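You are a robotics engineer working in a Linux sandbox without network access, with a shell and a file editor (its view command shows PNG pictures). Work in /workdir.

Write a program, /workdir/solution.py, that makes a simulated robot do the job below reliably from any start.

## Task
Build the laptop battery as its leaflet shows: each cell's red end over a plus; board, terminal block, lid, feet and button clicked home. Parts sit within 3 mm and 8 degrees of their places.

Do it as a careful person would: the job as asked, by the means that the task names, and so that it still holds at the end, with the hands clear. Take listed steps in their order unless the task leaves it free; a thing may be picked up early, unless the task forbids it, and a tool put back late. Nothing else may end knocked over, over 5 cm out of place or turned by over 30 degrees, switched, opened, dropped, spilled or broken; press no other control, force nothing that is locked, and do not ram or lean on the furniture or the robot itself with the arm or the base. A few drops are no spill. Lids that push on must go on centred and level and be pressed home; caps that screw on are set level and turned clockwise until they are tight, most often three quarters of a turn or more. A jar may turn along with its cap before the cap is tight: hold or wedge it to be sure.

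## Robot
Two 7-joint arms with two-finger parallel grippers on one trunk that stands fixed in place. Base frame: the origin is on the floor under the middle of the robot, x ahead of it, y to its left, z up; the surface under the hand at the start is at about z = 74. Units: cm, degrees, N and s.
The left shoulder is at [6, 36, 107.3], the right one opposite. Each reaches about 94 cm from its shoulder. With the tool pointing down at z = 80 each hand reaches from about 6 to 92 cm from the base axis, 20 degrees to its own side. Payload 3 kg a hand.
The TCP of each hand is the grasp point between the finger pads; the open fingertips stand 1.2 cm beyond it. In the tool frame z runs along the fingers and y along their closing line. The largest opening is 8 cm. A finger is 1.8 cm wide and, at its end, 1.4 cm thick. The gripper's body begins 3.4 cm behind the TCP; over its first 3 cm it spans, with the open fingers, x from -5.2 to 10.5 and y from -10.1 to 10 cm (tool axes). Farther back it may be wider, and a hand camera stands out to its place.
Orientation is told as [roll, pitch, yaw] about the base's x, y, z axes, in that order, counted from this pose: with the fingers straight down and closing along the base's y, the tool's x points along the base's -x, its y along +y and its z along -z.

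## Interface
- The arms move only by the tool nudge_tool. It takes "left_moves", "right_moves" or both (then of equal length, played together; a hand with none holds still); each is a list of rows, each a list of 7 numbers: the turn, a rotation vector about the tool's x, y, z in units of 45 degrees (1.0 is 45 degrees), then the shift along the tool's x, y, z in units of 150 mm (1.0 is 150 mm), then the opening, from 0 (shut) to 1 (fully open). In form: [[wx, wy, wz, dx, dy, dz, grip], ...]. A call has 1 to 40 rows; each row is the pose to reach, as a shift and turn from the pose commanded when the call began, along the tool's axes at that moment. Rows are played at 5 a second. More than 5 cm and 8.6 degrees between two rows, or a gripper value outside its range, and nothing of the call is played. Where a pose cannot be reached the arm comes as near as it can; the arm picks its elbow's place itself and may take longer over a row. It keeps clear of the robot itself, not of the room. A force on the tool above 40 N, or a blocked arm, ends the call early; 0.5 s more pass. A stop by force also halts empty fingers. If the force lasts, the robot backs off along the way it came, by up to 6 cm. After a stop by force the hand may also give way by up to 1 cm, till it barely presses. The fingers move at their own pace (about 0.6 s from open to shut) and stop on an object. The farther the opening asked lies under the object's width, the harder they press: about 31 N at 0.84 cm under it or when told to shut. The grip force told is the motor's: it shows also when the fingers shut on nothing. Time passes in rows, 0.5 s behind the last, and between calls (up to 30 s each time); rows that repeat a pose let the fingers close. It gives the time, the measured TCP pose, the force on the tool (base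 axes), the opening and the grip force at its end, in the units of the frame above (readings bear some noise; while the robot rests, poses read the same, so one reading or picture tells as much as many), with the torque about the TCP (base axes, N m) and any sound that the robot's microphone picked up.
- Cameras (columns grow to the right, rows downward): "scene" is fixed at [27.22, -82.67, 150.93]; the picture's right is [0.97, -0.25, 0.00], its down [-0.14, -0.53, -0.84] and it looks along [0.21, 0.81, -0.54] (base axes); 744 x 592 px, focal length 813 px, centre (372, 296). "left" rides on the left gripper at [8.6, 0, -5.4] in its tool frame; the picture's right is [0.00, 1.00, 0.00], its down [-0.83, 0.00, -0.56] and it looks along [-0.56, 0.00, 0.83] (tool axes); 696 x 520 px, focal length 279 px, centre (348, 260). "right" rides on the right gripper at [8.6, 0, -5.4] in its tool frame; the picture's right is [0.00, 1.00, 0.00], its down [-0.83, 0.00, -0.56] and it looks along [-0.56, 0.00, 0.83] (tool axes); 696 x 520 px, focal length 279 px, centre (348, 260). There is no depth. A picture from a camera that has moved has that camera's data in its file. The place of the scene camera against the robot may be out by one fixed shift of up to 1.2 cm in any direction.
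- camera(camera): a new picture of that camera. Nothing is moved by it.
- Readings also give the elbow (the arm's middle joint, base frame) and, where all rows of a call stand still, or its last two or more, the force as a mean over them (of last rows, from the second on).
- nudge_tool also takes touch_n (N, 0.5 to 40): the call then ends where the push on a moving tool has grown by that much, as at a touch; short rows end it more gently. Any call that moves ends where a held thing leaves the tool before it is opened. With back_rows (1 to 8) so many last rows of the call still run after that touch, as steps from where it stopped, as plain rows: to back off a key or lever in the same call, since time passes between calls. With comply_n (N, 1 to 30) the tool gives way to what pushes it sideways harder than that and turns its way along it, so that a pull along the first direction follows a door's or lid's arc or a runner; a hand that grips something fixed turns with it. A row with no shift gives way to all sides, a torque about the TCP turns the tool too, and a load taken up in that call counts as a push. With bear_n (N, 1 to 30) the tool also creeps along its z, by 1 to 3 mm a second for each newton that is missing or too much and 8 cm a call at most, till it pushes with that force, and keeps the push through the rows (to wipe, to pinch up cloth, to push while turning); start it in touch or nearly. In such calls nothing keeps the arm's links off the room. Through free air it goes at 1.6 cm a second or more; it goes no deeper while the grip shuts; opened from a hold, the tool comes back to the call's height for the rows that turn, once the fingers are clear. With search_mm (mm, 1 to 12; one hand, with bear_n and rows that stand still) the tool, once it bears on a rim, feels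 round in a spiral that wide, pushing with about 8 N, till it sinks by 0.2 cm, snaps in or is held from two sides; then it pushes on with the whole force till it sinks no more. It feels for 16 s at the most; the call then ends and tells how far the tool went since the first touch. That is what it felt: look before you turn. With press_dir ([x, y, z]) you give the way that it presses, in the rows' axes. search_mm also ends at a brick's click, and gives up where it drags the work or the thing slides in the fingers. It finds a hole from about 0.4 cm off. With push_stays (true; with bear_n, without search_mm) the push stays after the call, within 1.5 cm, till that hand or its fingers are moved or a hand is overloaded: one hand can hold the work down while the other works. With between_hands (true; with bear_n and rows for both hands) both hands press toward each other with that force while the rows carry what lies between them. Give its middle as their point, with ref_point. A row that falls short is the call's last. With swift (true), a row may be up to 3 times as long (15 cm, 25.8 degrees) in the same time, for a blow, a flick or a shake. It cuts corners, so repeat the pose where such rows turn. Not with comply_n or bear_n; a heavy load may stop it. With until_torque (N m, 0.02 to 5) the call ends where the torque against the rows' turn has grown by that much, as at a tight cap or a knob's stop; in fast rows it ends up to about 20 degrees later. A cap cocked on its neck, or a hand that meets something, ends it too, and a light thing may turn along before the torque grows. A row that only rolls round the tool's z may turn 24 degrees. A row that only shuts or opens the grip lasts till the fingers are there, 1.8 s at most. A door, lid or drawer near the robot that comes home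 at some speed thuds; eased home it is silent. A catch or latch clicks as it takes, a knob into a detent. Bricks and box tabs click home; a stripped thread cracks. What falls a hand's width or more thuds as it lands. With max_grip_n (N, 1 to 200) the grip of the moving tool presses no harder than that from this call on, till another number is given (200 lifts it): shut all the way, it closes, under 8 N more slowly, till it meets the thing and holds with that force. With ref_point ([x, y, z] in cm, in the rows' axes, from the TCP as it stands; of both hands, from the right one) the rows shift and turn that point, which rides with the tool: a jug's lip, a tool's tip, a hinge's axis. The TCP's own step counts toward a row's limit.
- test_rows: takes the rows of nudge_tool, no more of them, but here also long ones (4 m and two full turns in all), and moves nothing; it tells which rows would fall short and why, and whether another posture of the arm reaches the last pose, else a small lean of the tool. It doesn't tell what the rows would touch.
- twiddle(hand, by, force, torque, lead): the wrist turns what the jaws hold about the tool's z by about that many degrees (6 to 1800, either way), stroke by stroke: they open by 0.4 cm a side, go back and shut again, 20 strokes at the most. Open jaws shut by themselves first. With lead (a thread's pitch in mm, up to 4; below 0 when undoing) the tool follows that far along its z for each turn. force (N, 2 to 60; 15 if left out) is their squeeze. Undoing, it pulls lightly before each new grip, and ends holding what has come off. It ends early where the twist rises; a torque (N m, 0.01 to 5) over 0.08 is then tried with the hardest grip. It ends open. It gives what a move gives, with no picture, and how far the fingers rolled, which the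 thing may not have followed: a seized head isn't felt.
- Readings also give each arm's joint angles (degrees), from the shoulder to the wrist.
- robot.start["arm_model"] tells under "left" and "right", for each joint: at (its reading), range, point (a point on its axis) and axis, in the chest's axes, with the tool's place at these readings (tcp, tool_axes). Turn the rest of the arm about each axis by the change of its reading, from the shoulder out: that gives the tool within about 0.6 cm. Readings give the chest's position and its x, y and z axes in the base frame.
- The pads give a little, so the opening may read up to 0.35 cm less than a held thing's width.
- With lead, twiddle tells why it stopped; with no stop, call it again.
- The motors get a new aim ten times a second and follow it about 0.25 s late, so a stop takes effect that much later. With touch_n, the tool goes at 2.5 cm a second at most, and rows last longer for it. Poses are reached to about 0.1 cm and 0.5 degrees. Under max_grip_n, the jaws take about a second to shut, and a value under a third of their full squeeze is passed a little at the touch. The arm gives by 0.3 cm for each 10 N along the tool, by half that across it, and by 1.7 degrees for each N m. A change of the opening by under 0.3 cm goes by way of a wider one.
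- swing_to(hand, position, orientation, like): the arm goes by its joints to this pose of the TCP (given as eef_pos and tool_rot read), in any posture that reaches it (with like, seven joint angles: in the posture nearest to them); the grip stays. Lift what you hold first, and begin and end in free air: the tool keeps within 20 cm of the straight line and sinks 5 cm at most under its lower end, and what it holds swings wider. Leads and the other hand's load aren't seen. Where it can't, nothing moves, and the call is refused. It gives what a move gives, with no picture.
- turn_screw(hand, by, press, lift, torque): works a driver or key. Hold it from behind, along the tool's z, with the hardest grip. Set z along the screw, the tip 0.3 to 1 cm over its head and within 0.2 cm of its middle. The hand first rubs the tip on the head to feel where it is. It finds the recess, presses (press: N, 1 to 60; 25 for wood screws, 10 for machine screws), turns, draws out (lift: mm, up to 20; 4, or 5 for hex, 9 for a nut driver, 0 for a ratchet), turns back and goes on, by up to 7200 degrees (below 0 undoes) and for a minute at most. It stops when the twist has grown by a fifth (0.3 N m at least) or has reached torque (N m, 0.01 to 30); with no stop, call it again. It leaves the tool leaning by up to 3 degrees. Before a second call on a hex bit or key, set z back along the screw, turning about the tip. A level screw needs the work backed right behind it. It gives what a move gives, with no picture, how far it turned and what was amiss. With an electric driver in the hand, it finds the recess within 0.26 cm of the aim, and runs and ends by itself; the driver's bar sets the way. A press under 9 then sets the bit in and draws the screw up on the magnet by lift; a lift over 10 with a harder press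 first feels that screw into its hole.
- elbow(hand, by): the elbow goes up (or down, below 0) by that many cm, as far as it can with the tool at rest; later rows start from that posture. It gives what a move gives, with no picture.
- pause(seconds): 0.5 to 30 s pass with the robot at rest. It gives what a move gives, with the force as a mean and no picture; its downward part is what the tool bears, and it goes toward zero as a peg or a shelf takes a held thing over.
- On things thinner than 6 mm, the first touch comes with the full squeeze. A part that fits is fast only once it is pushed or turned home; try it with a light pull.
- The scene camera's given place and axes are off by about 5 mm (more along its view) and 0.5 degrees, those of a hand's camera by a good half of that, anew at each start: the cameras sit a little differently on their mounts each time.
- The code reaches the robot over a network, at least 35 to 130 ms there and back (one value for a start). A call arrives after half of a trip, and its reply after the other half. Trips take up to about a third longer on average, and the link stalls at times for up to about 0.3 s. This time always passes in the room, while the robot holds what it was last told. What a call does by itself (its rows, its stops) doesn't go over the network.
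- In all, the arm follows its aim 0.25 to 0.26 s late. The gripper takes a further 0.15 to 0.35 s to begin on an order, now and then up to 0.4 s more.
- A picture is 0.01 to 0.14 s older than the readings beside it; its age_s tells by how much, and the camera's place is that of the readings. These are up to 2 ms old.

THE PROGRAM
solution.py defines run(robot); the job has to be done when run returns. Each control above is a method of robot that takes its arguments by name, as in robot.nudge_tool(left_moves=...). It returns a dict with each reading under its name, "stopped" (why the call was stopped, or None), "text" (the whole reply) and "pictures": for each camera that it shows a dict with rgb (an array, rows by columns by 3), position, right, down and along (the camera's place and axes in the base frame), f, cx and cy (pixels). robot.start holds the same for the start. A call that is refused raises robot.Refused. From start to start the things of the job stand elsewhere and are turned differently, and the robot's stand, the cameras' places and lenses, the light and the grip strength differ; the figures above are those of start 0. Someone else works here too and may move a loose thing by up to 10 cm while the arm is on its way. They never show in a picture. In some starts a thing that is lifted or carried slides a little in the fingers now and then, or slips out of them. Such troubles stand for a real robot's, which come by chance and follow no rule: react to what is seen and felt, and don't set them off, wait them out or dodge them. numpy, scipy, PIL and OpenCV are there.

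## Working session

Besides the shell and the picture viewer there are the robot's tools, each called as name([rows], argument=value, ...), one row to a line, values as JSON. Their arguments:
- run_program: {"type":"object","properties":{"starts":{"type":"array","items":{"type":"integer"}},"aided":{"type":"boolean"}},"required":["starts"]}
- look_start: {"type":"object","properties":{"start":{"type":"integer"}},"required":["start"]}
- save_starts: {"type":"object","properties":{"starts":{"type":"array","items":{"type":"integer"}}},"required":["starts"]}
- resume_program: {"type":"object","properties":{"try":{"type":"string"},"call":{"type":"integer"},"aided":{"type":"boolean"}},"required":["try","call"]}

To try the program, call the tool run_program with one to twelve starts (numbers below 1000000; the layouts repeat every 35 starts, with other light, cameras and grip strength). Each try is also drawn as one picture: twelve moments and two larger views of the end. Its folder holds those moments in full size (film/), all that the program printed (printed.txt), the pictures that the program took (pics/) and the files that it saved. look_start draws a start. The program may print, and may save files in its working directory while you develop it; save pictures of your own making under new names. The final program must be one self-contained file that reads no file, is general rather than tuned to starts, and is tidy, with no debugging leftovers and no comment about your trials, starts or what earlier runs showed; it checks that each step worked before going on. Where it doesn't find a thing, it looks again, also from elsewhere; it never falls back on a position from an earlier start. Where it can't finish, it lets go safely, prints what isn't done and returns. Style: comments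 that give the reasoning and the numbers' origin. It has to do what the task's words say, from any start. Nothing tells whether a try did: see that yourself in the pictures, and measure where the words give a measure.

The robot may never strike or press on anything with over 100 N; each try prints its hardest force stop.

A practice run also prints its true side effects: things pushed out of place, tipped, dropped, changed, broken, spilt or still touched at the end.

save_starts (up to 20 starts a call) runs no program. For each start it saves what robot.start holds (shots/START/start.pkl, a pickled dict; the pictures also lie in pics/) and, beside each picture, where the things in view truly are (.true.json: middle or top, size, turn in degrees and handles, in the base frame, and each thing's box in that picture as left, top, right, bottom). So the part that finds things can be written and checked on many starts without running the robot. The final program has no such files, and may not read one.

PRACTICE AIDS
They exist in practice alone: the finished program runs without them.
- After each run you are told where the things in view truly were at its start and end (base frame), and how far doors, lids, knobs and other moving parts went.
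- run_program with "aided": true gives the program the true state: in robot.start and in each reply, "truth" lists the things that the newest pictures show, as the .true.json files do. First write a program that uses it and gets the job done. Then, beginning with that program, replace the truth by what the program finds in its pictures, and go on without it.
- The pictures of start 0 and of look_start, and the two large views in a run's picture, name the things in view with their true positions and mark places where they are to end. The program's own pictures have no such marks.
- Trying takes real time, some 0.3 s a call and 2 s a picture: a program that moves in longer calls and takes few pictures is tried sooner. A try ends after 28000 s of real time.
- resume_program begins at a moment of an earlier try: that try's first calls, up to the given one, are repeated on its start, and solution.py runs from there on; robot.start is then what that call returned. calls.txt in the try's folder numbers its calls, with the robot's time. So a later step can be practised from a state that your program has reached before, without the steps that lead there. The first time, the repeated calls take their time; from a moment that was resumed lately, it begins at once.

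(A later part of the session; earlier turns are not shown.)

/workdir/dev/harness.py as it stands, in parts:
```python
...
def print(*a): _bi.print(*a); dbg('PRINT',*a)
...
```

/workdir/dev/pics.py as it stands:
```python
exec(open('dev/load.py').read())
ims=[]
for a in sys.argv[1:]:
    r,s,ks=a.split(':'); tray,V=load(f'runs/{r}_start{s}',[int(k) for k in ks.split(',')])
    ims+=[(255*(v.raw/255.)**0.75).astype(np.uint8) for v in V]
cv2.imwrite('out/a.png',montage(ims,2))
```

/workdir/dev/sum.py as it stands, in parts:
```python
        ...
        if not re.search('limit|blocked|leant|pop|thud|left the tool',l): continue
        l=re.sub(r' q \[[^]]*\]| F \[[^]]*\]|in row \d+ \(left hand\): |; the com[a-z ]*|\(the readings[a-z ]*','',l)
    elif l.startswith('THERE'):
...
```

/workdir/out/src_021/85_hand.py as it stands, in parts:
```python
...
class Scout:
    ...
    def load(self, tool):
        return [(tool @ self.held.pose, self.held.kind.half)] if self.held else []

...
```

```bash
cd /workdir && python -c "
import numpy as np,glob
z=[(round(np.load(f)['tray'][2,3]-74,2),f[5:-8]) for f in glob.glob('runs/0[12]*/cal.npz')]
z.sort(); print(z[:6],z[-6:],np.std([a for a,b in z]))"; grep FINGERTIP runs/023_start81/log.txt | head -14 | awk '{printf "%s ",$(NF-1)}'; echo; ./lg 023 81 366 390 160; grep -n -E "pop|force" runs/023_start81/log.txt | grep -v "changed by" | cut -c1-250
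```

```text
[(np.float64(-0.1), '023_start81'), (np.float64(-0.09), '023_start72'), (np.float64(-0.07), '017_start29'), (np.float64(-0.07), '018_start14'), (np.float64(-0.07), '019_start3'), (np.float64(-0.06), '014_start11')] [(np.float64(0.03), '023_start101'), (np.float64(0.04), '010_start2'), (np.float64(0.04), '014_start0'), (np.float64(0.04), '017_start31'), (np.float64(0.05), '014_start2'), (np.float64(0.06), '010_start21')] 0.030812452064320792
0.11 0.12 0.12 0.1 0.1 0.09 0.09 0.12 0.1 0.11 0.11 0.15 0.22 0.29 
  . 366 t624 T4.0 [73.71 27.36 77.58] [-0.2 -7.0 -89.8] F [-0.1 -0.2 0.2] w 5.8 TOUCH| plate [-0.9 -0.   1.7] tilt 0
LOWERED lid 0.15 2
  . 367 t627 T26.0 [73.82 27.36 77.38] [0.0 -6.8 -90.0] F [0.2 -0.2 1.4] w 5.78 TOUCH| plate [-0.9 -0.   1.5] tilt 0
PRESSED [ 0.15  0.03 -0.05] 2
  . 368 t628  [73.69 27.37 77.28] [0.0 -6.9 -90.0] F [0.1 0.8 -0.1] w 6.22  {'heard': 'snap'} | plate [-0.9  0.1  1.4] tilt 0
  . 369 t629  [73.7 27.36 79.64] [0.0 -6.9 -90.0] F [-1.1 0.1 -1.0] w 6.22   
THERE lid False 1 1.0 [-0.04  0.04  0.21 -0.24 -0.29 -0.27] 0.77 0.94 True
  . 371 t630  [73.65 20.54 79.65] [0.1 0.0 -89.7] F [0.0 -0.4 -0.4] w 0.0   
  . 372 t634 T4.0 [73.66 20.53 78.62] [0.1 -0.1 -89.7] F [-0.6 -0.2 0.0] w 0.0 TOUCH| y lid [-0.   0.   1.6] tilt 0
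FINGERTIP lid 0.22 3
  . 373 t635  [73.63 20.54 79.66] [0.1 -0.1 -89.7] F [0.9 -0.7 -0.2] w 0.0   
PLAN foot True 1.17 [ 78.21  -1.42  75.53   0.01 -13.     0.   -59.92] 1.6
  . 374 t637  [78.17 -1.52 79.74] [-0.2 -12.8 -60.1] F [-0.2 -0.1 -0.1] w 2.98   
THERE foot False 1 0.3 [-0.03 -0.01  0.01  0.05 -0.07 -0.  ] 0.7 0.85 True
  . 376 t639 T8.0 [78.17 -1.46 76.73] [0.2 -13.1 -60.3] F [0.3 0.4 0.3] w 2.98   |  foot [0.4 0.1 2.2] tilt 0
  . 377 t642 T4.0 [78.16 -1.41 75.55] [0.2 -13.0 -59.8] F [0.4 0.2 0.5] w 2.98   |  foot [0.1 0.1 1.1] tilt 0
  . 378 t644  [78.14 -1.31 75.55] [0.2 -13.1 -59.8] F [0.1 -0.5 -0.3] w 1.52   |  foot [-0.   0.   1.1] tilt 0
  . 379 t646  [78.2 -1.33 80.16] [0.2 -13.0 -59.7] F [-0.2 0.3 -0.6] w 1.52   |  foot [ 0.  -0.   1.1] tilt 0
  . 380 t650  [74.78 23.26 80.16] [-0.1 -12.9 -59.7] F [0.3 0.1 0.2] w 1.52   |  foot [0.  0.  1.1] tilt 0
  . 381 t652  [73.64 31.4 80.15] [-0.1 -12.9 -59.7] F [0.7 -0.2 1.1] w 1.52   |  foot [ 0.  -0.   1.1] tilt 0
HELD foot [0.04 0.01 1.2 ] [-0.02 -0.01  0.   -0.    1.35  0.  ] 0.47 wide [ 0.01 -0.01 -0.03 -0.01  2.13  0.  ] 0.51
HOST [-0.02  0.12  0.    0.    0.   -0.23] 0.43
  . 383 t653 T8.0 [73.76 31.51 79.74] [0.1 -11.7 -60.3] F [-0.4 0.6 0.2] w 1.52   |  foot [ 0.  -0.1  1.1] tilt 1
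  . 384 t656 T4.0 [73.7 31.51 78.96] [0.0 -11.8 -60.2] F [-1.2 -1.4 0.9] w 1.52 TOUCH{'heard': 'snap'} |  foot [-0.  -0.   1.1] tilt 0
LOWERED foot 0.14 4
  . 385 t657  [73.7 31.51 78.96] [0.0 -11.8 -60.3] F [0.4 -0.4 0.1] w 2.0   |  foot [-0.  -0.   1.1] tilt 0
  . 386 t658  [73.67 31.49 79.77] [0.1 -11.8 -60.3] F [0.2 -0.5 -0.3] w 2.0   |  foot [0.2 0.  1.9] tilt 0
THERE foot False 1 1.0 [ 0.05 -0.03  0.11  0.59 -0.92  0.  ] 0.55 0.71 True
  . 388 t660  [73.88 31.35 79.72] [-0.1 0.1 -90.2] F [-0.7 0.5 -0.8] w 0.0   |  foot [-0.1 -0.1  1.8] tilt 0
  . 389 t661 T4.0 [73.9 31.35 79.64] [-0.1 0.1 -90.2] F [-0.4 -0.5 0.8] w 0.0 TOUCH|  foot [-0.1 -0.1  1.7] tilt 0
FINGERTIP foot 0.29 4
PRINT Looking again as the foot is not home.
  . 390 t662  [73.87 31.3 82.67] [-0.1 0.1 -90.2] F [0.6 0.2 0.4] w 0.0   
1118:  . 695 t1056 {'touch_n': 35.0} [73.76, 31.34, 79.62] [0.0, -0.1, -90.2] F [0.8, -0.1, 1.3] w 0.96 q [-11, 46, 17, 95, -18, 42, -76] e 39 in row 15 (left hand): the force on the tool passed its limit at 42 N (the readings are from  |  foot [-0. 
```

```bash
cd /workdir && python - <<'EOF'
import re,glob,numpy as np
for f in sorted(glob.glob('runs/02[03]_*/log.txt')):
    s=open(f).read(); d={}
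    for k,v in re.findall(r'FINGERTIP (?:\w+ )?(\w+) (\S+) \d',s): d.setdefault(k,[]).append(float(v))
    z=np.load(f[:-7]+'cal.npz')['tray'][2,3]-74
    print(f[5:-8].ljust(13),'%5.2f'%z,'base %5.2f'%np.median(d.get('plate',[])+d.get('cell',[])),{k:v[:3] for k,v in d.items() if k not in('plate','cell')})
EOF
```

```text
020_start36   -0.00 base  0.01 {'board': [0.01], 'block': [0.03], 'lid': [0.02], 'foot': [0.06, 0.07], 'button': [0.06]}
020_start38    0.00 base -0.01 {'board': [-0.01], 'block': [0.04], 'lid': [0.03], 'foot': [0.04, 0.06], 'button': [0.05]}
020_start39   -0.05 base  0.05 {}
020_start40   -0.05 base  0.05 {'board': [0.05], 'block': [0.09], 'lid': [0.07], 'foot': [0.09, 0.11], 'button': [0.1]}
020_start41    0.02 base -0.03 {'board': [-0.04], 'block': [0.03], 'lid': [0.02], 'foot': [0.02, 0.02], 'button': [0.01]}
020_start42   -0.04 base  0.04 {'board': [0.04], 'block': [0.09], 'lid': [0.07], 'foot': [0.09, 0.08], 'button': [0.1]}
020_start44   -0.00 base  0.00 {}
020_start47   -0.01 base  0.01 {'board': [0.01], 'block': [0.05], 'lid': [0.02], 'foot': [0.07, 0.06], 'button': [0.05]}
020_start48   -0.06 base  0.06 {'board': [0.05], 'block': [0.09], 'lid': [0.09], 'foot': [0.12, 0.09], 'button': [0.1]}
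020_start65   -0.05 base  0.06 {'board': [0.05], 'block': [0.09], 'lid': [0.07], 'foot': [0.1, 0.09], 'button': [0.08]}
020_start67    0.03 base -0.03 {'board': [-0.04], 'block': [0.04], 'lid': [-0.01], 'foot': [0.05, 0.02], 'button': [0.01]}
020_start68   -0.04 base  0.03 {'board': [0.03], 'block': [0.07], 'lid': [0.07], 'foot': [0.11, 0.07], 'button': [0.06]}
023_start101   0.03 base -0.04 {'board': [-0.03], 'block': [0.02], 'lid': [-0.01], 'foot': [0.02, 0.03], 'button': [0.02]}
023_start104  -0.02 base  0.03 {'board': [0.01], 'block': [0.08], 'lid': [0.04], 'foot': [0.08, 0.08], 'button': [0.03]}
023_start72   -0.09 base  0.08 {'board': [0.08], 'block': [0.12], 'lid': [0.12], 'foot': [0.15, 0.13], 'button': [0.14]}
023_start73   -0.03 base  0.04 {'board': [0.02], 'block': [0.07], 'lid': [0.05], 'foot': [0.09, 0.1], 'button': [0.08]}
023_start78   -0.03 base  0.03 {'board': [0.03], 'block': [0.06], 'lid': [0.03], 'foot': [0.07, 0.08], 'button': [0.06]}
023_start80   -0.03 base  0.03 {'board': [0.01], 'block': [0.08], 'lid': [0.05], 'foot': [0.09, 0.08], 'button': [0.08]}
023_start81   -0.10 base  0.11 {'board': [0.11], 'block': [0.15], 'lid': [0.22], 'foot': [0.29, 0.28, 0.26]}
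023_start84    0.00 base -0.01 {'board': [-0.0], 'block': [0.06], 'lid': [0.01], 'foot': [0.04, 0.04], 'button': [0.05]}
023_start87   -0.05 base  0.06 {'board': [0.05], 'block': [0.09], 'lid': [0.09], 'foot': [0.11, 0.12], 'button': [0.12]}
023_start91    0.01 base -0.01 {'board': [-0.01], 'block': [0.04], 'lid': [0.02], 'foot': [0.06, 0.04], 'button': [0.04]}
023_start93   -0.01 base  0.01 {'board': [0.03], 'block': [0.04], 'lid': [0.03], 'foot': [0.06, 0.07], 'button': [0.08]}
023_start95   -0.03 base  0.03 {'board': [0.03], 'block': [0.05], 'lid': [0.04], 'foot': [0.08, 0.05], 'button': [0.07]}
```

```bash
cd /workdir && python - <<'EOF'
import re,glob,numpy as np
rows=[]
for f in sorted(glob.glob('runs/02[03]_*/log.txt')+glob.glob('runs/018_*/log.txt')):
    s=open(f).read(); d={}
    for k,v in re.findall(r'THERE (?:\w+ )?(\w+) False 1 1.0 \[(.*?)\]',s): d.setdefault(k,[]).append(float(v.split()[2]))
    z=np.load(f[:-7]+'cal.npz')['tray'][2,3]-74
    rows.append((round(z,2),f[5:-8],{k:round(float(np.median(v)),2) for k,v in d.items()}))
for r in sorted(rows)[:8]+sorted(rows)[-4:]: print(*r)
EOF
grep -n "pop" runs/023_start81/log.txt | cut -c1-150,330-420; ./lg 023 81 690 700 160; python dev/pics.py 023:81:$(grep -E "^  \. (370|382) pic" runs/023_start81/log.txt | awk '{print $4}' | paste -sd,)
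```

```text
-0.1 023_start81 {'plate': 0.04, 'cell': 0.11, 'board': 0.07, 'block': -0.01, 'lid': 0.21, 'foot': 0.15}
-0.09 023_start72 {'plate': 0.03, 'cell': 0.11, 'board': 0.05, 'block': -0.02, 'lid': 0.05, 'foot': 0.03, 'button': 0.09}
-0.07 018_start14 {'plate': -0.05, 'cell': 0.07, 'board': 0.09, 'block': 0.05, 'lid': 0.04, 'foot': 0.01, 'button': 0.14}
-0.06 020_start48 {'plate': 0.0, 'cell': 0.07, 'board': 0.07, 'block': 0.0, 'lid': 0.05, 'foot': 0.04, 'button': 0.08}
-0.05 018_start29 {'plate': 0.03, 'cell': 0.06, 'board': 0.1, 'block': 0.07, 'lid': 0.09, 'foot': 0.04, 'button': 0.0}
-0.05 020_start39 {'plate': 0.01, 'cell': 0.1}
-0.05 020_start40 {'plate': 0.13, 'cell': -0.05, 'board': 0.07, 'block': -0.03, 'lid': 0.06, 'foot': 0.09, 'button': 0.13}
-0.05 020_start65 {'plate': 0.06, 'cell': 0.14, 'board': 0.18, 'block': -0.03, 'lid': 0.03, 'foot': 0.01, 'button': 0.07}
0.02 020_start41 {'plate': 0.02, 'cell': 0.12, 'board': 0.08, 'block': -0.01, 'lid': 0.08, 'foot': 0.03, 'button': 0.04}
0.03 018_start31 {'plate': 0.07, 'cell': 0.23, 'board': 0.07, 'block': 0.06, 'lid': 0.04, 'foot': 0.01, 'button': -0.01}
0.03 020_start67 {'plate': 0.04, 'cell': 0.12, 'board': 0.07, 'block': 0.03, 'lid': 0.04, 'foot': 0.04, 'button': 0.02}
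0.03 023_start101 {'plate': 0.02, 'cell': 0.1, 'board': 0.08, 'block': -0.02, 'lid': 0.04, 'foot': 0.03, 'button': 0.06}
889:  . 567 t888 {'touch_n': 26.0} [73.85, 31.37, 78.69] [-0.1, -1.1, -89.9] F [-3.4, 0.3, 1.8] w 1.47 q [-11, 47, 17, 94, -17, 41, -76] e 39 in row 1
  . 690 t1047  [73.76 31.4 79.63] [-0.1 -0.6 -104.9] F [0.3 0.5 0.6] w 2.02   |  foot [-0.1 -0.   1.7] tilt 0
THERE foot False 1 1.0 [ 0.02 -0.01  0.15 -0.53 -0.35 -0.  ] 0.72 0.68 True
  . 692 t1048  [73.6 31.3 79.69] [0.3 -0.3 -90.1] F [0.2 -0.1 0.2] w 0.0   |  foot [0.  0.1 1.8] tilt 0
  . 693 t1051 T26.0 [73.65 31.29 79.61] [0.4 -0.2 -89.7] F [0.8 0.7 3.6] w 0.0 TOUCH|  foot [0.  0.  1.7] tilt 0
FINGERTIP foot 0.26 4
  . 694 t1052  [73.59 31.29 79.64] [-0.3 0.4 -90.1] F [0.3 0.7 3.3] w 0.0   |  foot [-0.   0.1  1.7] tilt 0
  . 695 t1056 T35.0 [73.76 31.34 79.62] [0.0 -0.1 -90.2] F [0.8 -0.1 1.3] w 0.96 the force on the tool passed its limit at 42 N (the readings are from  |  foot 
FINGERTIP foot 0.27 4
PRINT Looking again as the foot is not home.
  . 696 t1057  [73.82 31.28 82.56] [0.0 -0.1 -90.2] F [0.7 -0.3 0.1] w 0.0   
  . 697 t1058  [79.64 24.13 87.69] [0.0 12.2 -90.1] F [-0.3 -0.2 0.2] w 8.02   
  . 699 t1060  [70.74 29.28 87.76] [0.1 12.1 -90.1] F [-0.1 0.0 0.3] w 8.02   
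```

View /workdir/out/a.png

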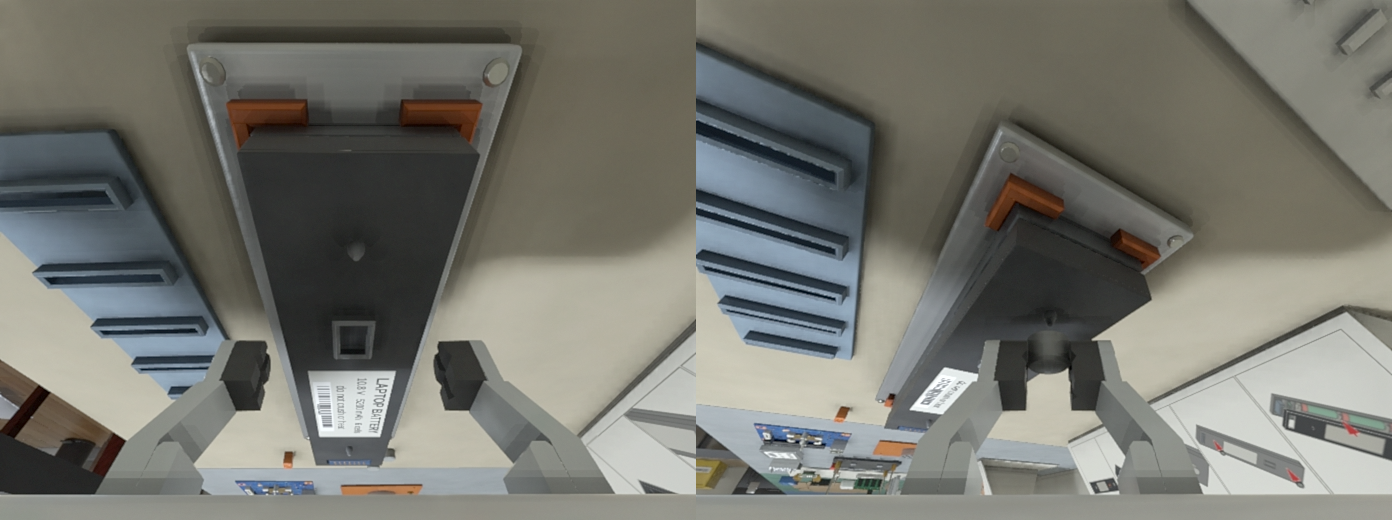

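```bash
cd /workdir && grep -nE "PRINT|passed its limit" runs/023_start73/log.txt | cut -c1-100; n=$(grep -B1 -m1 "PRINT" runs/023_start73/log.txt | head -1 | awk '{print $2}'); ./lg 023 73 $((n-8)) $((n+12)) 190
```

```text
308:  . 231 t389  [47.7, 20.36, 75.23] [-0.1, 0.2, -144.8] F [0.2, -0.6, -0.1] w 7.39 q [-4, 28, 18,
309:PRINT Looking again, as the cell is not in the fingers.
334:PRINT Looking again, as there is no free way.
447:PRINT Looking again, as the hand did not arrive (stopped in row 15 (left hand): the held thing l
855:PRINT The battery is built.
  . 223 t378 T8.0 [47.63 20.54 77.56] [-0.2 0.2 -145.2] F [-0.2 -0.9 -0.2] w 7.92   
  . 224 t378  [47.61 20.5 77.63] [-0.2 0.2 -145.2] F [-0.1 0.1 0.3] w 7.92   
  . 225 t380  [47.52 20.54 77.64] [0.1 -0.1 -144.7] F [-0.2 -0.1 0.1] w 7.92   
  . 226 t380  [47.76 20.4 77.56] [-0.2 0.2 -145.2] F [-0.1 -0.6 0.0] w 7.92   
  . 227 t382  [47.78 20.51 77.55] [-0.2 0.3 -145.2] F [-0.9 -0.2 0.4] w 7.92   
  . 228 t382  [47.67 20.45 77.58] [-0.2 -0.2 -144.9] F [0.5 0.3 -0.2] w 7.92   
  . 229 t387 T4.0 [47.61 20.44 75.78] [-0.2 -0.2 -144.9] F [-0.2 -0.2 -0.4] w 7.92   |  cell [0.1 0.  0.9] tilt 0
  . 230 t388 T4.0 [47.68 20.39 75.24] [-0.2 -0.2 -144.9] F [-0.6 -0.2 1.0] w 7.92   |  cell [ 0.1 -0.1  0.3] tilt 0
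  . 231 t389  [47.7 20.36 75.23] [-0.1 0.2 -144.8] F [0.2 -0.6 -0.1] w 7.39 the force on the tool passed its limit at 40 N (the readings are from   |  cell [ 0.2 -0.1  0.3] tilt 0
PRINT Looking again as the cell is not in the fingers.
  . 232 t390 T4.0 [47.66 20.35 75.22] [0.0 0.1 -144.8] F [-1.2 0.0 6.2] w 6.44 TOUCH|  cell [0.1 0.  0.3] tilt 0
  . 233 t392  [47.66 20.35 75.23] [0.0 0.1 -144.8] F [-0.6 0.3 -0.2] w 7.47   |  cell [0.1 0.  0.3] tilt 0
  . 234 t394  [47.7 20.38 79.3] [0.0 0.1 -144.8] F [0.4 0.0 0.5] w 7.47   
  . 235 t395  [47.72 20.42 82.27] [0.0 0.1 -144.8] F [0.0 -0.7 0.5] w 7.47   
  . 236 t397  [47.62 16.05 87.89] [0.1 11.9 -144.9] F [-0.3 -0.3 -0.3] w 7.99   
  . 238 t398  [38.84 21.33 87.83] [0.1 11.9 -144.8] F [0.0 -0.8 0.1] w 7.99   
  . 240 t400  [38.91 10.71 88.03] [0.1 11.9 -144.9] F [-0.9 0.2 0.2] w 7.99   
THERE board False 2 0.3 [-0.01  0.02 -0.    0.03  0.11 -0.42] 0.7 0.77 True
THERE foot False 2 0.3 [ 0.   -0.   -0.01 -0.05 -0.04  0.  ] 0.71 0.96 True
  . 242 t402  [36.29 21.89 87.0] [0.0 0.0 -144.9] F [0.4 0.0 -0.7] w 7.99   
```

```bash
cd /workdir && sed -n 326,350p runs/023_start73/log.txt | grep -v " pic " | cut -c1-170; echo; grep -nE "PRINT|PLAN|EXAMINED" runs/023_start91/log.txt | cut -c1-140 | grep -v "PLAN cell"; grep -B3 "PRINT Look" runs/023_start93/log.txt | cut -c1-200;  grep -E "EXAM" runs/023_start93/log.txt | cut -c1-200
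```

```text
  . 246 t406  [46.45, 9.9, 85.14] [0.0, 12.1, -145.0] F [0.3, -0.4, 0.2] w 7.99 q [-29, 26, 60, 139, -60, 39, -65] e 38   
     truth battery foot [48.1 10.9 74.5] uvz [  4.61 -20.62   0.53] yaw -14.0 tilt 0 tool [-0.35  0.13 10.81] held 
  . 248 t407  [48.53, 20.76, 85.79] [0.0, 12.1, -145.0] F [-0.1, 0.0, 0.5] w 7.99 q [-48, 18, 64, 146, -58, 30, -79] e 41   
     truth battery cell [47.8 20.4 74.9] uvz [ -4.89 -20.9    0.93] yaw 125.0 tilt 0 tool [-3.07 -0.12 10.48] held 
EXAMINED cell [47.79 20.4  74.84] 0.79 [47.79 20.42 74.85] [ 0. -0.  1.] 0.76
PLAN cell False 0.0 [  47.79   20.41   75.23   -0.01    0.      0.   -144.77] 6.5
PRINT Looking again, as there is no free way.
  . 250 t410  [48.37, 16.79, 87.9] [0.0, 12.2, -145.0] F [-0.2, -0.6, -0.5] w 7.99 q [-47, 18, 70, 144, -53, 34, -78] e 40   
  . 252 t412  [40.98, 22.68, 86.17] [-0.1, 24.8, -145.1] F [0.3, 0.1, 0.2] w 7.99 q [-51, -13, 73, 164, -52, 11, -71] e 27   
  . 254 t414  [39.5, 11.29, 87.81] [0.0, 12.1, -144.8] F [0.4, 0.7, -0.2] w 7.99 q [-24, -2, 62, 155, -25, 25, -85] e 31   
THERE board False 2 0.3 [-0.03  0.03 -0.01  0.02  0.11 -0.1 ] 0.64 0.75 True
THERE foot False 2 0.3 [ 0.    0.01 -0.02 -0.05 -0.03 -0.  ] 0.67 0.96 True
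THERE cell False 3 0.3 [ 0.    0.   -0.02  0.   -0.1  -0.17] 0.8 0.87 True
PLAN cell False 0.0 [ 47.79  20.41  75.27   0.     0.01   0.   -54.77] 1.8
  . 256 t418  [47.8, 20.38, 79.41] [-0.1, -0.1, -54.8] F [-0.1, -0.6, 0.8] w 3.24 q [-18, 22, 32, 144, -36, 20, -8] e 37   
     truth battery cell [47.8 20.4 74.9] uvz [ -4.89 -20.9    0.93] yaw 125.0 tilt 0 tool [0.02 0.02 4.51] held 
THERE cell False 1 0.3 [-0.01  0.01  0.    0.   -0.23 -0.21] 0.79 0.92 True
  . 258 t420 {'touch_n': 8.0} [47.86, 20.41, 77.78] [-0.1, -0.1, -54.8] F [0.5, 0.3, -0.2] w 3.24 q [-15, 25, 29, 143, -40, 18, -6] e 38   
  . 259 t421  [47.88, 20.37, 77.64] [-0.1, -0.1, -54.8] F [0.5, -1.1, 0.4] w 3.24 q [-15, 25, 28, 143, -40, 18, -5] e 37   

54:EXAMINED contact plate [67.74 -3.67 74.89] 0.41 [67.75 -3.69 74.88] [ 0. -0.  1.] 0.57
64:EXAMINED contact plate [53.94 36.27 74.92] 0.41 [53.95 36.29 74.88] [-0.  0.  1.] 0.48
75:EXAMINED contact plate [61.08 38.98 75.87] 0.41 [61.45 38.63 75.22] [-0.02  0.01  1.  ] 0.33
77:PLAN contact plate True 0.33 [ 53.95  36.29  76.2    0.    -0.01   0.   -65.46] 0.48
108:PLAN contact plate True 0.25 [ 61.43  38.63  76.54   1.02  -0.29   0.   -90.03] 0.48
121:PRINT Looking again, as the contact plate is not in the fingers.
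145:EXAMINED contact plate [72.78 31.51 76.7 ] 0.27
155:EXAMINED contact plate [75.06 31.14 75.67] 0.26
165:EXAMINED contact plate [70.59 29.35 77.16] 0.24
213:EXAMINED contact plate [62.91  4.89 74.94] 0.43 [62.9   4.88 74.9 ] [-0.  0.  1.] 0.49
214:PLAN contact plate True 0.17 [62.9   4.88 76.22 -0.04  0.01  0.   16.03] 0.48
245:PLAN contact plate True 0.31 [  67.75   -3.69   76.2    -0.05    0.02    0.   -121.18] 0.48
276:PLAN contact plate False 4.16 [ 66.6   24.82  75.8   -0.    13.     0.   -24.77] 5.2
284:PRINT Looking again, as the contact plate is not in the fingers.
306:EXAMINED contact plate [66.34 24.97 74.5 ] 0.53 [66.34 24.95 74.46] [ 0.88 -0.4  -0.24] 0.46
307:PLAN contact plate False 3.68 [ 66.56  24.86  75.78  -0.17   6.92   0.   -24.32] 5.2
333:EXAMINED contact plate [66.81 -6.02 74.3 ] 0.0 [66.86 -6.04 74.23] [ 0.91 -0.42 -0.  ] 0.51
334:PLAN contact plate False 5.28 [ 66.09  -5.68  75.55   0.01 -30.99   0.   -24.87] 5.2
358:EXAMINED contact plate [ 65.36 -10.51  74.97] 0.0 [ 65.27 -10.59  74.92] [ 0. -0. -1.] 0.53
359:PLAN contact plate True 0.49 [ 65.27 -10.59  76.24   0.02  -0.02   0.   -54.97] 0.48
580:EXAMINED cell [66.74 -6.01 74.97] 0.0 [66.76 -6.13 74.9 ] [0. 0. 1.] 0.67
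618:PLAN board True 0.49 [ 86.98  42.71  76.84   1.13 -27.56   0.    -2.35] 4.4
622:PRINT Looking again, as the board is no longer where it was.
641:EXAMINED board [74.54 27.55 77.17] 0.29
652:EXAMINED board [76.82 27.49 77.06] 0.23
703:EXAMINED board [61.15 10.57 75.42] 0.56 [61.16 10.59 75.39] [ 0.   -0.02  1.  ] 0.68
704:PLAN board True 0.33 [ 61.16  10.57  76.78  -0.13   1.01   0.   -89.69] 4.4
736:PLAN terminal block True 0.24 [  58.63   -5.7    76.49   -0.01    0.02    0.   -132.68] 3.6
789:PLAN lid False 6 [  87.64   12.93   76.79    0.     25.      0.   -180.  ] 0.0
818:EXAMINED lid [86.51 14.38 74.65] 0.79 [86.51 14.39 74.68] [-0.  0.  1.] 0.77
819:PLAN lid False 6 [  86.76   14.53   76.81   -0.     25.      0.   -150.  ] 0.0
847:EXAMINED lid [85.85 17.3  74.68] 0.8 [85.85 17.3  74.64] [-0. -0.  1.] 0.77
848:PLAN lid False 6 [  86.11   17.44   76.76    0.     25.      0.   -150.  ] 0.0
876:EXAMINED lid [84.8  18.28 74.65] 0.76 [84.79 18.3  74.66] [ 0. -0.  1.] 0.74
877:PLAN lid True 4.64 [84.46 25.22 75.65  0.02 12.97  0.   92.69] 5.8
910:PRINT Looking again, as the lid is not seen in its place.
930:EXAMINED lid [73.71 15.51 76.72] 0.78 [73.69 15.49 76.66] [-0.01 -0.    1.  ] 0.7
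935:PLAN foot True 0.0 [ 56.63   4.74  75.5   -0.02  -0.01   0.   -90.06] 1.6
969:PLAN foot True 0.04 [ 60.65  -0.21  75.52   0.01  -0.01   0.   -90.06] 1.6
1005:PLAN button True 1.83 [ 72.66  -8.61  75.86  -0.    -7.05   0.   -19.38] 2.0
1055:PRINT The battery is built.
  . 375 t636  [82.56, 18.31, 79.63] [0.1, 0.0, 89.8] F [-0.3, 0.3, 0.5] w 7.21 q [28, 71, -30, 51, 32, 64, 92] e 25   
  . 376 pic 69
THERE lid False 1 0.3 [-0.04 -0.    0.01  0.05 -0.13 -0.04] 0.88 0.88 False
PRINT Looking again, as the lid is no longer where it was.
EXAMINED cell [80.26 29.96 74.88] 0.0 [80.22 29.95 74.87] [-0. -0.  1.] 0.77
EXAMINED cell [80.27 30.09 74.9 ] 0.0 [80.22 29.99 74.87] [-0. -0.  1.] 0.77
EXAMINED lid [82.5  11.35 74.67] 0.46 [82.52  8.54 74.65] [-0.  0.  1.] 0.85
EXAMINED lid [ 53.28 -10.54  74.71] 0.0 [ 53.38 -10.49  74.63] [-0. -0.  1.] 0.83
```

```bash
cd /workdir && grep STOCK runs/023_start91/log.txt; sed -n 886,935p runs/023_start91/log.txt | grep -v -E " pic |truth" | sed -E 's/ q \[[^]]*\] e -?[0-9]+//; s/in row [0-9]+ \(left hand\): //; s/the force on the tool changed by as much as was asked/TOUCH/; s/; the com[a-z ]*//; s/, / /g' | cut -c1-170
```

```text
STOCK lid 0.74 cell 0.67 cell 0.67 cell 0.66 cell 0.66 cell 0.65 cell 0.64 block 0.44 utton 0.63 board 0.47 foot 0.62 foot 0.56 plate 0.51 plate 0.57 plate 0.48 plate 0.33
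  . 636 t1053  [84.47 25.24 80.25] [-0.3 13.4 92.6] F [-0.3 -0.7 -0.5] w 5.76   
  . 637 t1055  [80.2 25.19 80.19] [-0.3 13.4 92.6] F [0.7 -0.3 -1.1] w 5.76   
  . 638 t1059  [75.35 13.48 80.07] [-0.2 13.3 -39.1] F [-0.3 0.1 -1.0] w 5.76   
  . 639 t1061  [73.87 8.51 80.24] [-0.1 13.4 -89.8] F [-0.6 0.1 -0.9] w 5.76   
HELD lid [6.43 0.02 2.57] [-0.    0.    0.01  0.13  0.31 -0.1 ] 0.87 wide [-0.01  0.    0.01  0.15  0.32 -0.09] 0.88
  . 641 t1063 {'touch_n': 8.0} [73.63 8.69 79.4] [-0.1 13.3 -90.3] F [0.1 0.4 -0.3] w 5.76   
  . 642 t1064  [73.63 8.68 79.4] [-0.1 13.3 -90.3] F [-0.1 -0.4 -0.9] w 5.76   
  . 643 t1065  [73.76 8.7 79.49] [-0.1 13.2 -89.8] F [-0.1 -0.2 0.2] w 5.76   
  . 644 t1066  [73.71 8.6 79.46] [-0.1 13.7 -89.8] F [-1.0 -0.9 -0.5] w 5.76   
  . 645 t1067  [73.72 8.61 79.47] [-0.1 13.7 -89.8] F [0.5 -1.1 -0.5] w 5.76   
  . 646 t1068  [73.73 8.76 79.28] [-0.1 13.1 -90.3] F [1.1 0.2 0.3] w 5.76   
  . 647 t1072 {'touch_n': 4.0} [73.72 8.67 77.8] [-0.2 13.6 -89.8] F [0.2 1.5 0.8] w 5.76 TOUCH| plate [-2.  -0.   1.4] tilt 180
LOWERED lid 0.16 2
  . 648 t1075 {'touch_n': 26.0} [73.7 8.62 77.68] [-0.2 13.5 -89.9] F [0.3 1.1 0.3] w 5.76 TOUCH{'heard': 'snap'} | plate [-2.   0.   1.3] tilt 180
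PRESSED [ 0.01 -0.05  0.04] 3
  . 649 t1077  [73.58 8.61 77.57] [-0.2 13.5 -89.9] F [0.2 0.8 -1.1] w 6.16   | plate [-1.9  0.1  1.2] tilt 180
  . 650 t1078  [73.49 8.57 79.77] [-0.2 13.5 -89.9] F [0.5 0.0 -0.2] w 6.16   
THERE lid False 1 1.0 [ 0.04 -0.01  0.04 -0.07  0.09  0.09] 0.78 0.79 False
PRINT Looking again as the lid is not seen in its place.
  . 652 t1080  [73.45 8.7 83.11] [0.0 13.5 -89.8] F [0.3 0.1 -0.4] w 6.16   
  . 653 t1082  [75.8 2.46 87.95] [0.2 11.9 -119.9] F [0.3 -1.3 1.0] w 7.93   
  . 655 t1084  [66.83 7.27 88.18] [-0.1 12.2 -120.0] F [0.8 1.2 0.1] w 7.93   
  . 657 t1085  [68.03 -1.63 86.22] [0.0 25.0 -119.9] F [-0.3 0.1 -0.3] w 7.93   
THERE button False 1 0.3 [-0.02 -0.01 -0.   -0.02  0.05  0.57] 0.67 0.9 True
THERE foot False 1 0.3 [-0.03  0.04 -0.    0.    0.   -0.  ] 0.58 0.84 True
  . 659 t1093  [70.95 2.6 91.21] [0.1 24.9 -119.9] F [-0.1 0.0 1.0] w 7.93   
  . 661 t1095  [78.11 9.49 92.4] [-0.2 12.0 -120.1] F [0.4 0.5 0.1] w 7.93   
  . 663 t1097  [69.86 17.23 92.2] [0.2 12.1 -119.7] F [0.0 0.4 -0.2] w 7.93   
  . 665 t1098  [62.15 9.4 92.42] [0.0 12.0 -119.7] F [0.1 0.1 0.6] w 7.93   
EXAMINED lid [73.71 15.51 76.72] 0.78 [73.69 15.49 76.66] [-0.01 -0.    1.  ] 0.7
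  . 667 t1103  [73.52 15.41 79.77] [0.1 0.0 -90.1] F [0.0 0.7 -0.6] w 0.01   
  . 668 t1108 {'touch_n': 4.0} [73.83 15.36 78.53] [0.1 0.0 -90.1] F [-0.1 -0.6 -0.2] w 0.01 TOUCH| y lid [ 0.1 -0.1  1.6] tilt 0
FINGERTIP lid 0.02 3
  . 669 t1109  [73.9 15.35 79.72] [-0.1 -0.1 -90.1] F [-0.6 0.9 -0.3] w 0.01   
PLAN foot True 0.0 [ 56.63   4.74  75.5   -0.02  -0.01   0.   -90.06] 1.6
```

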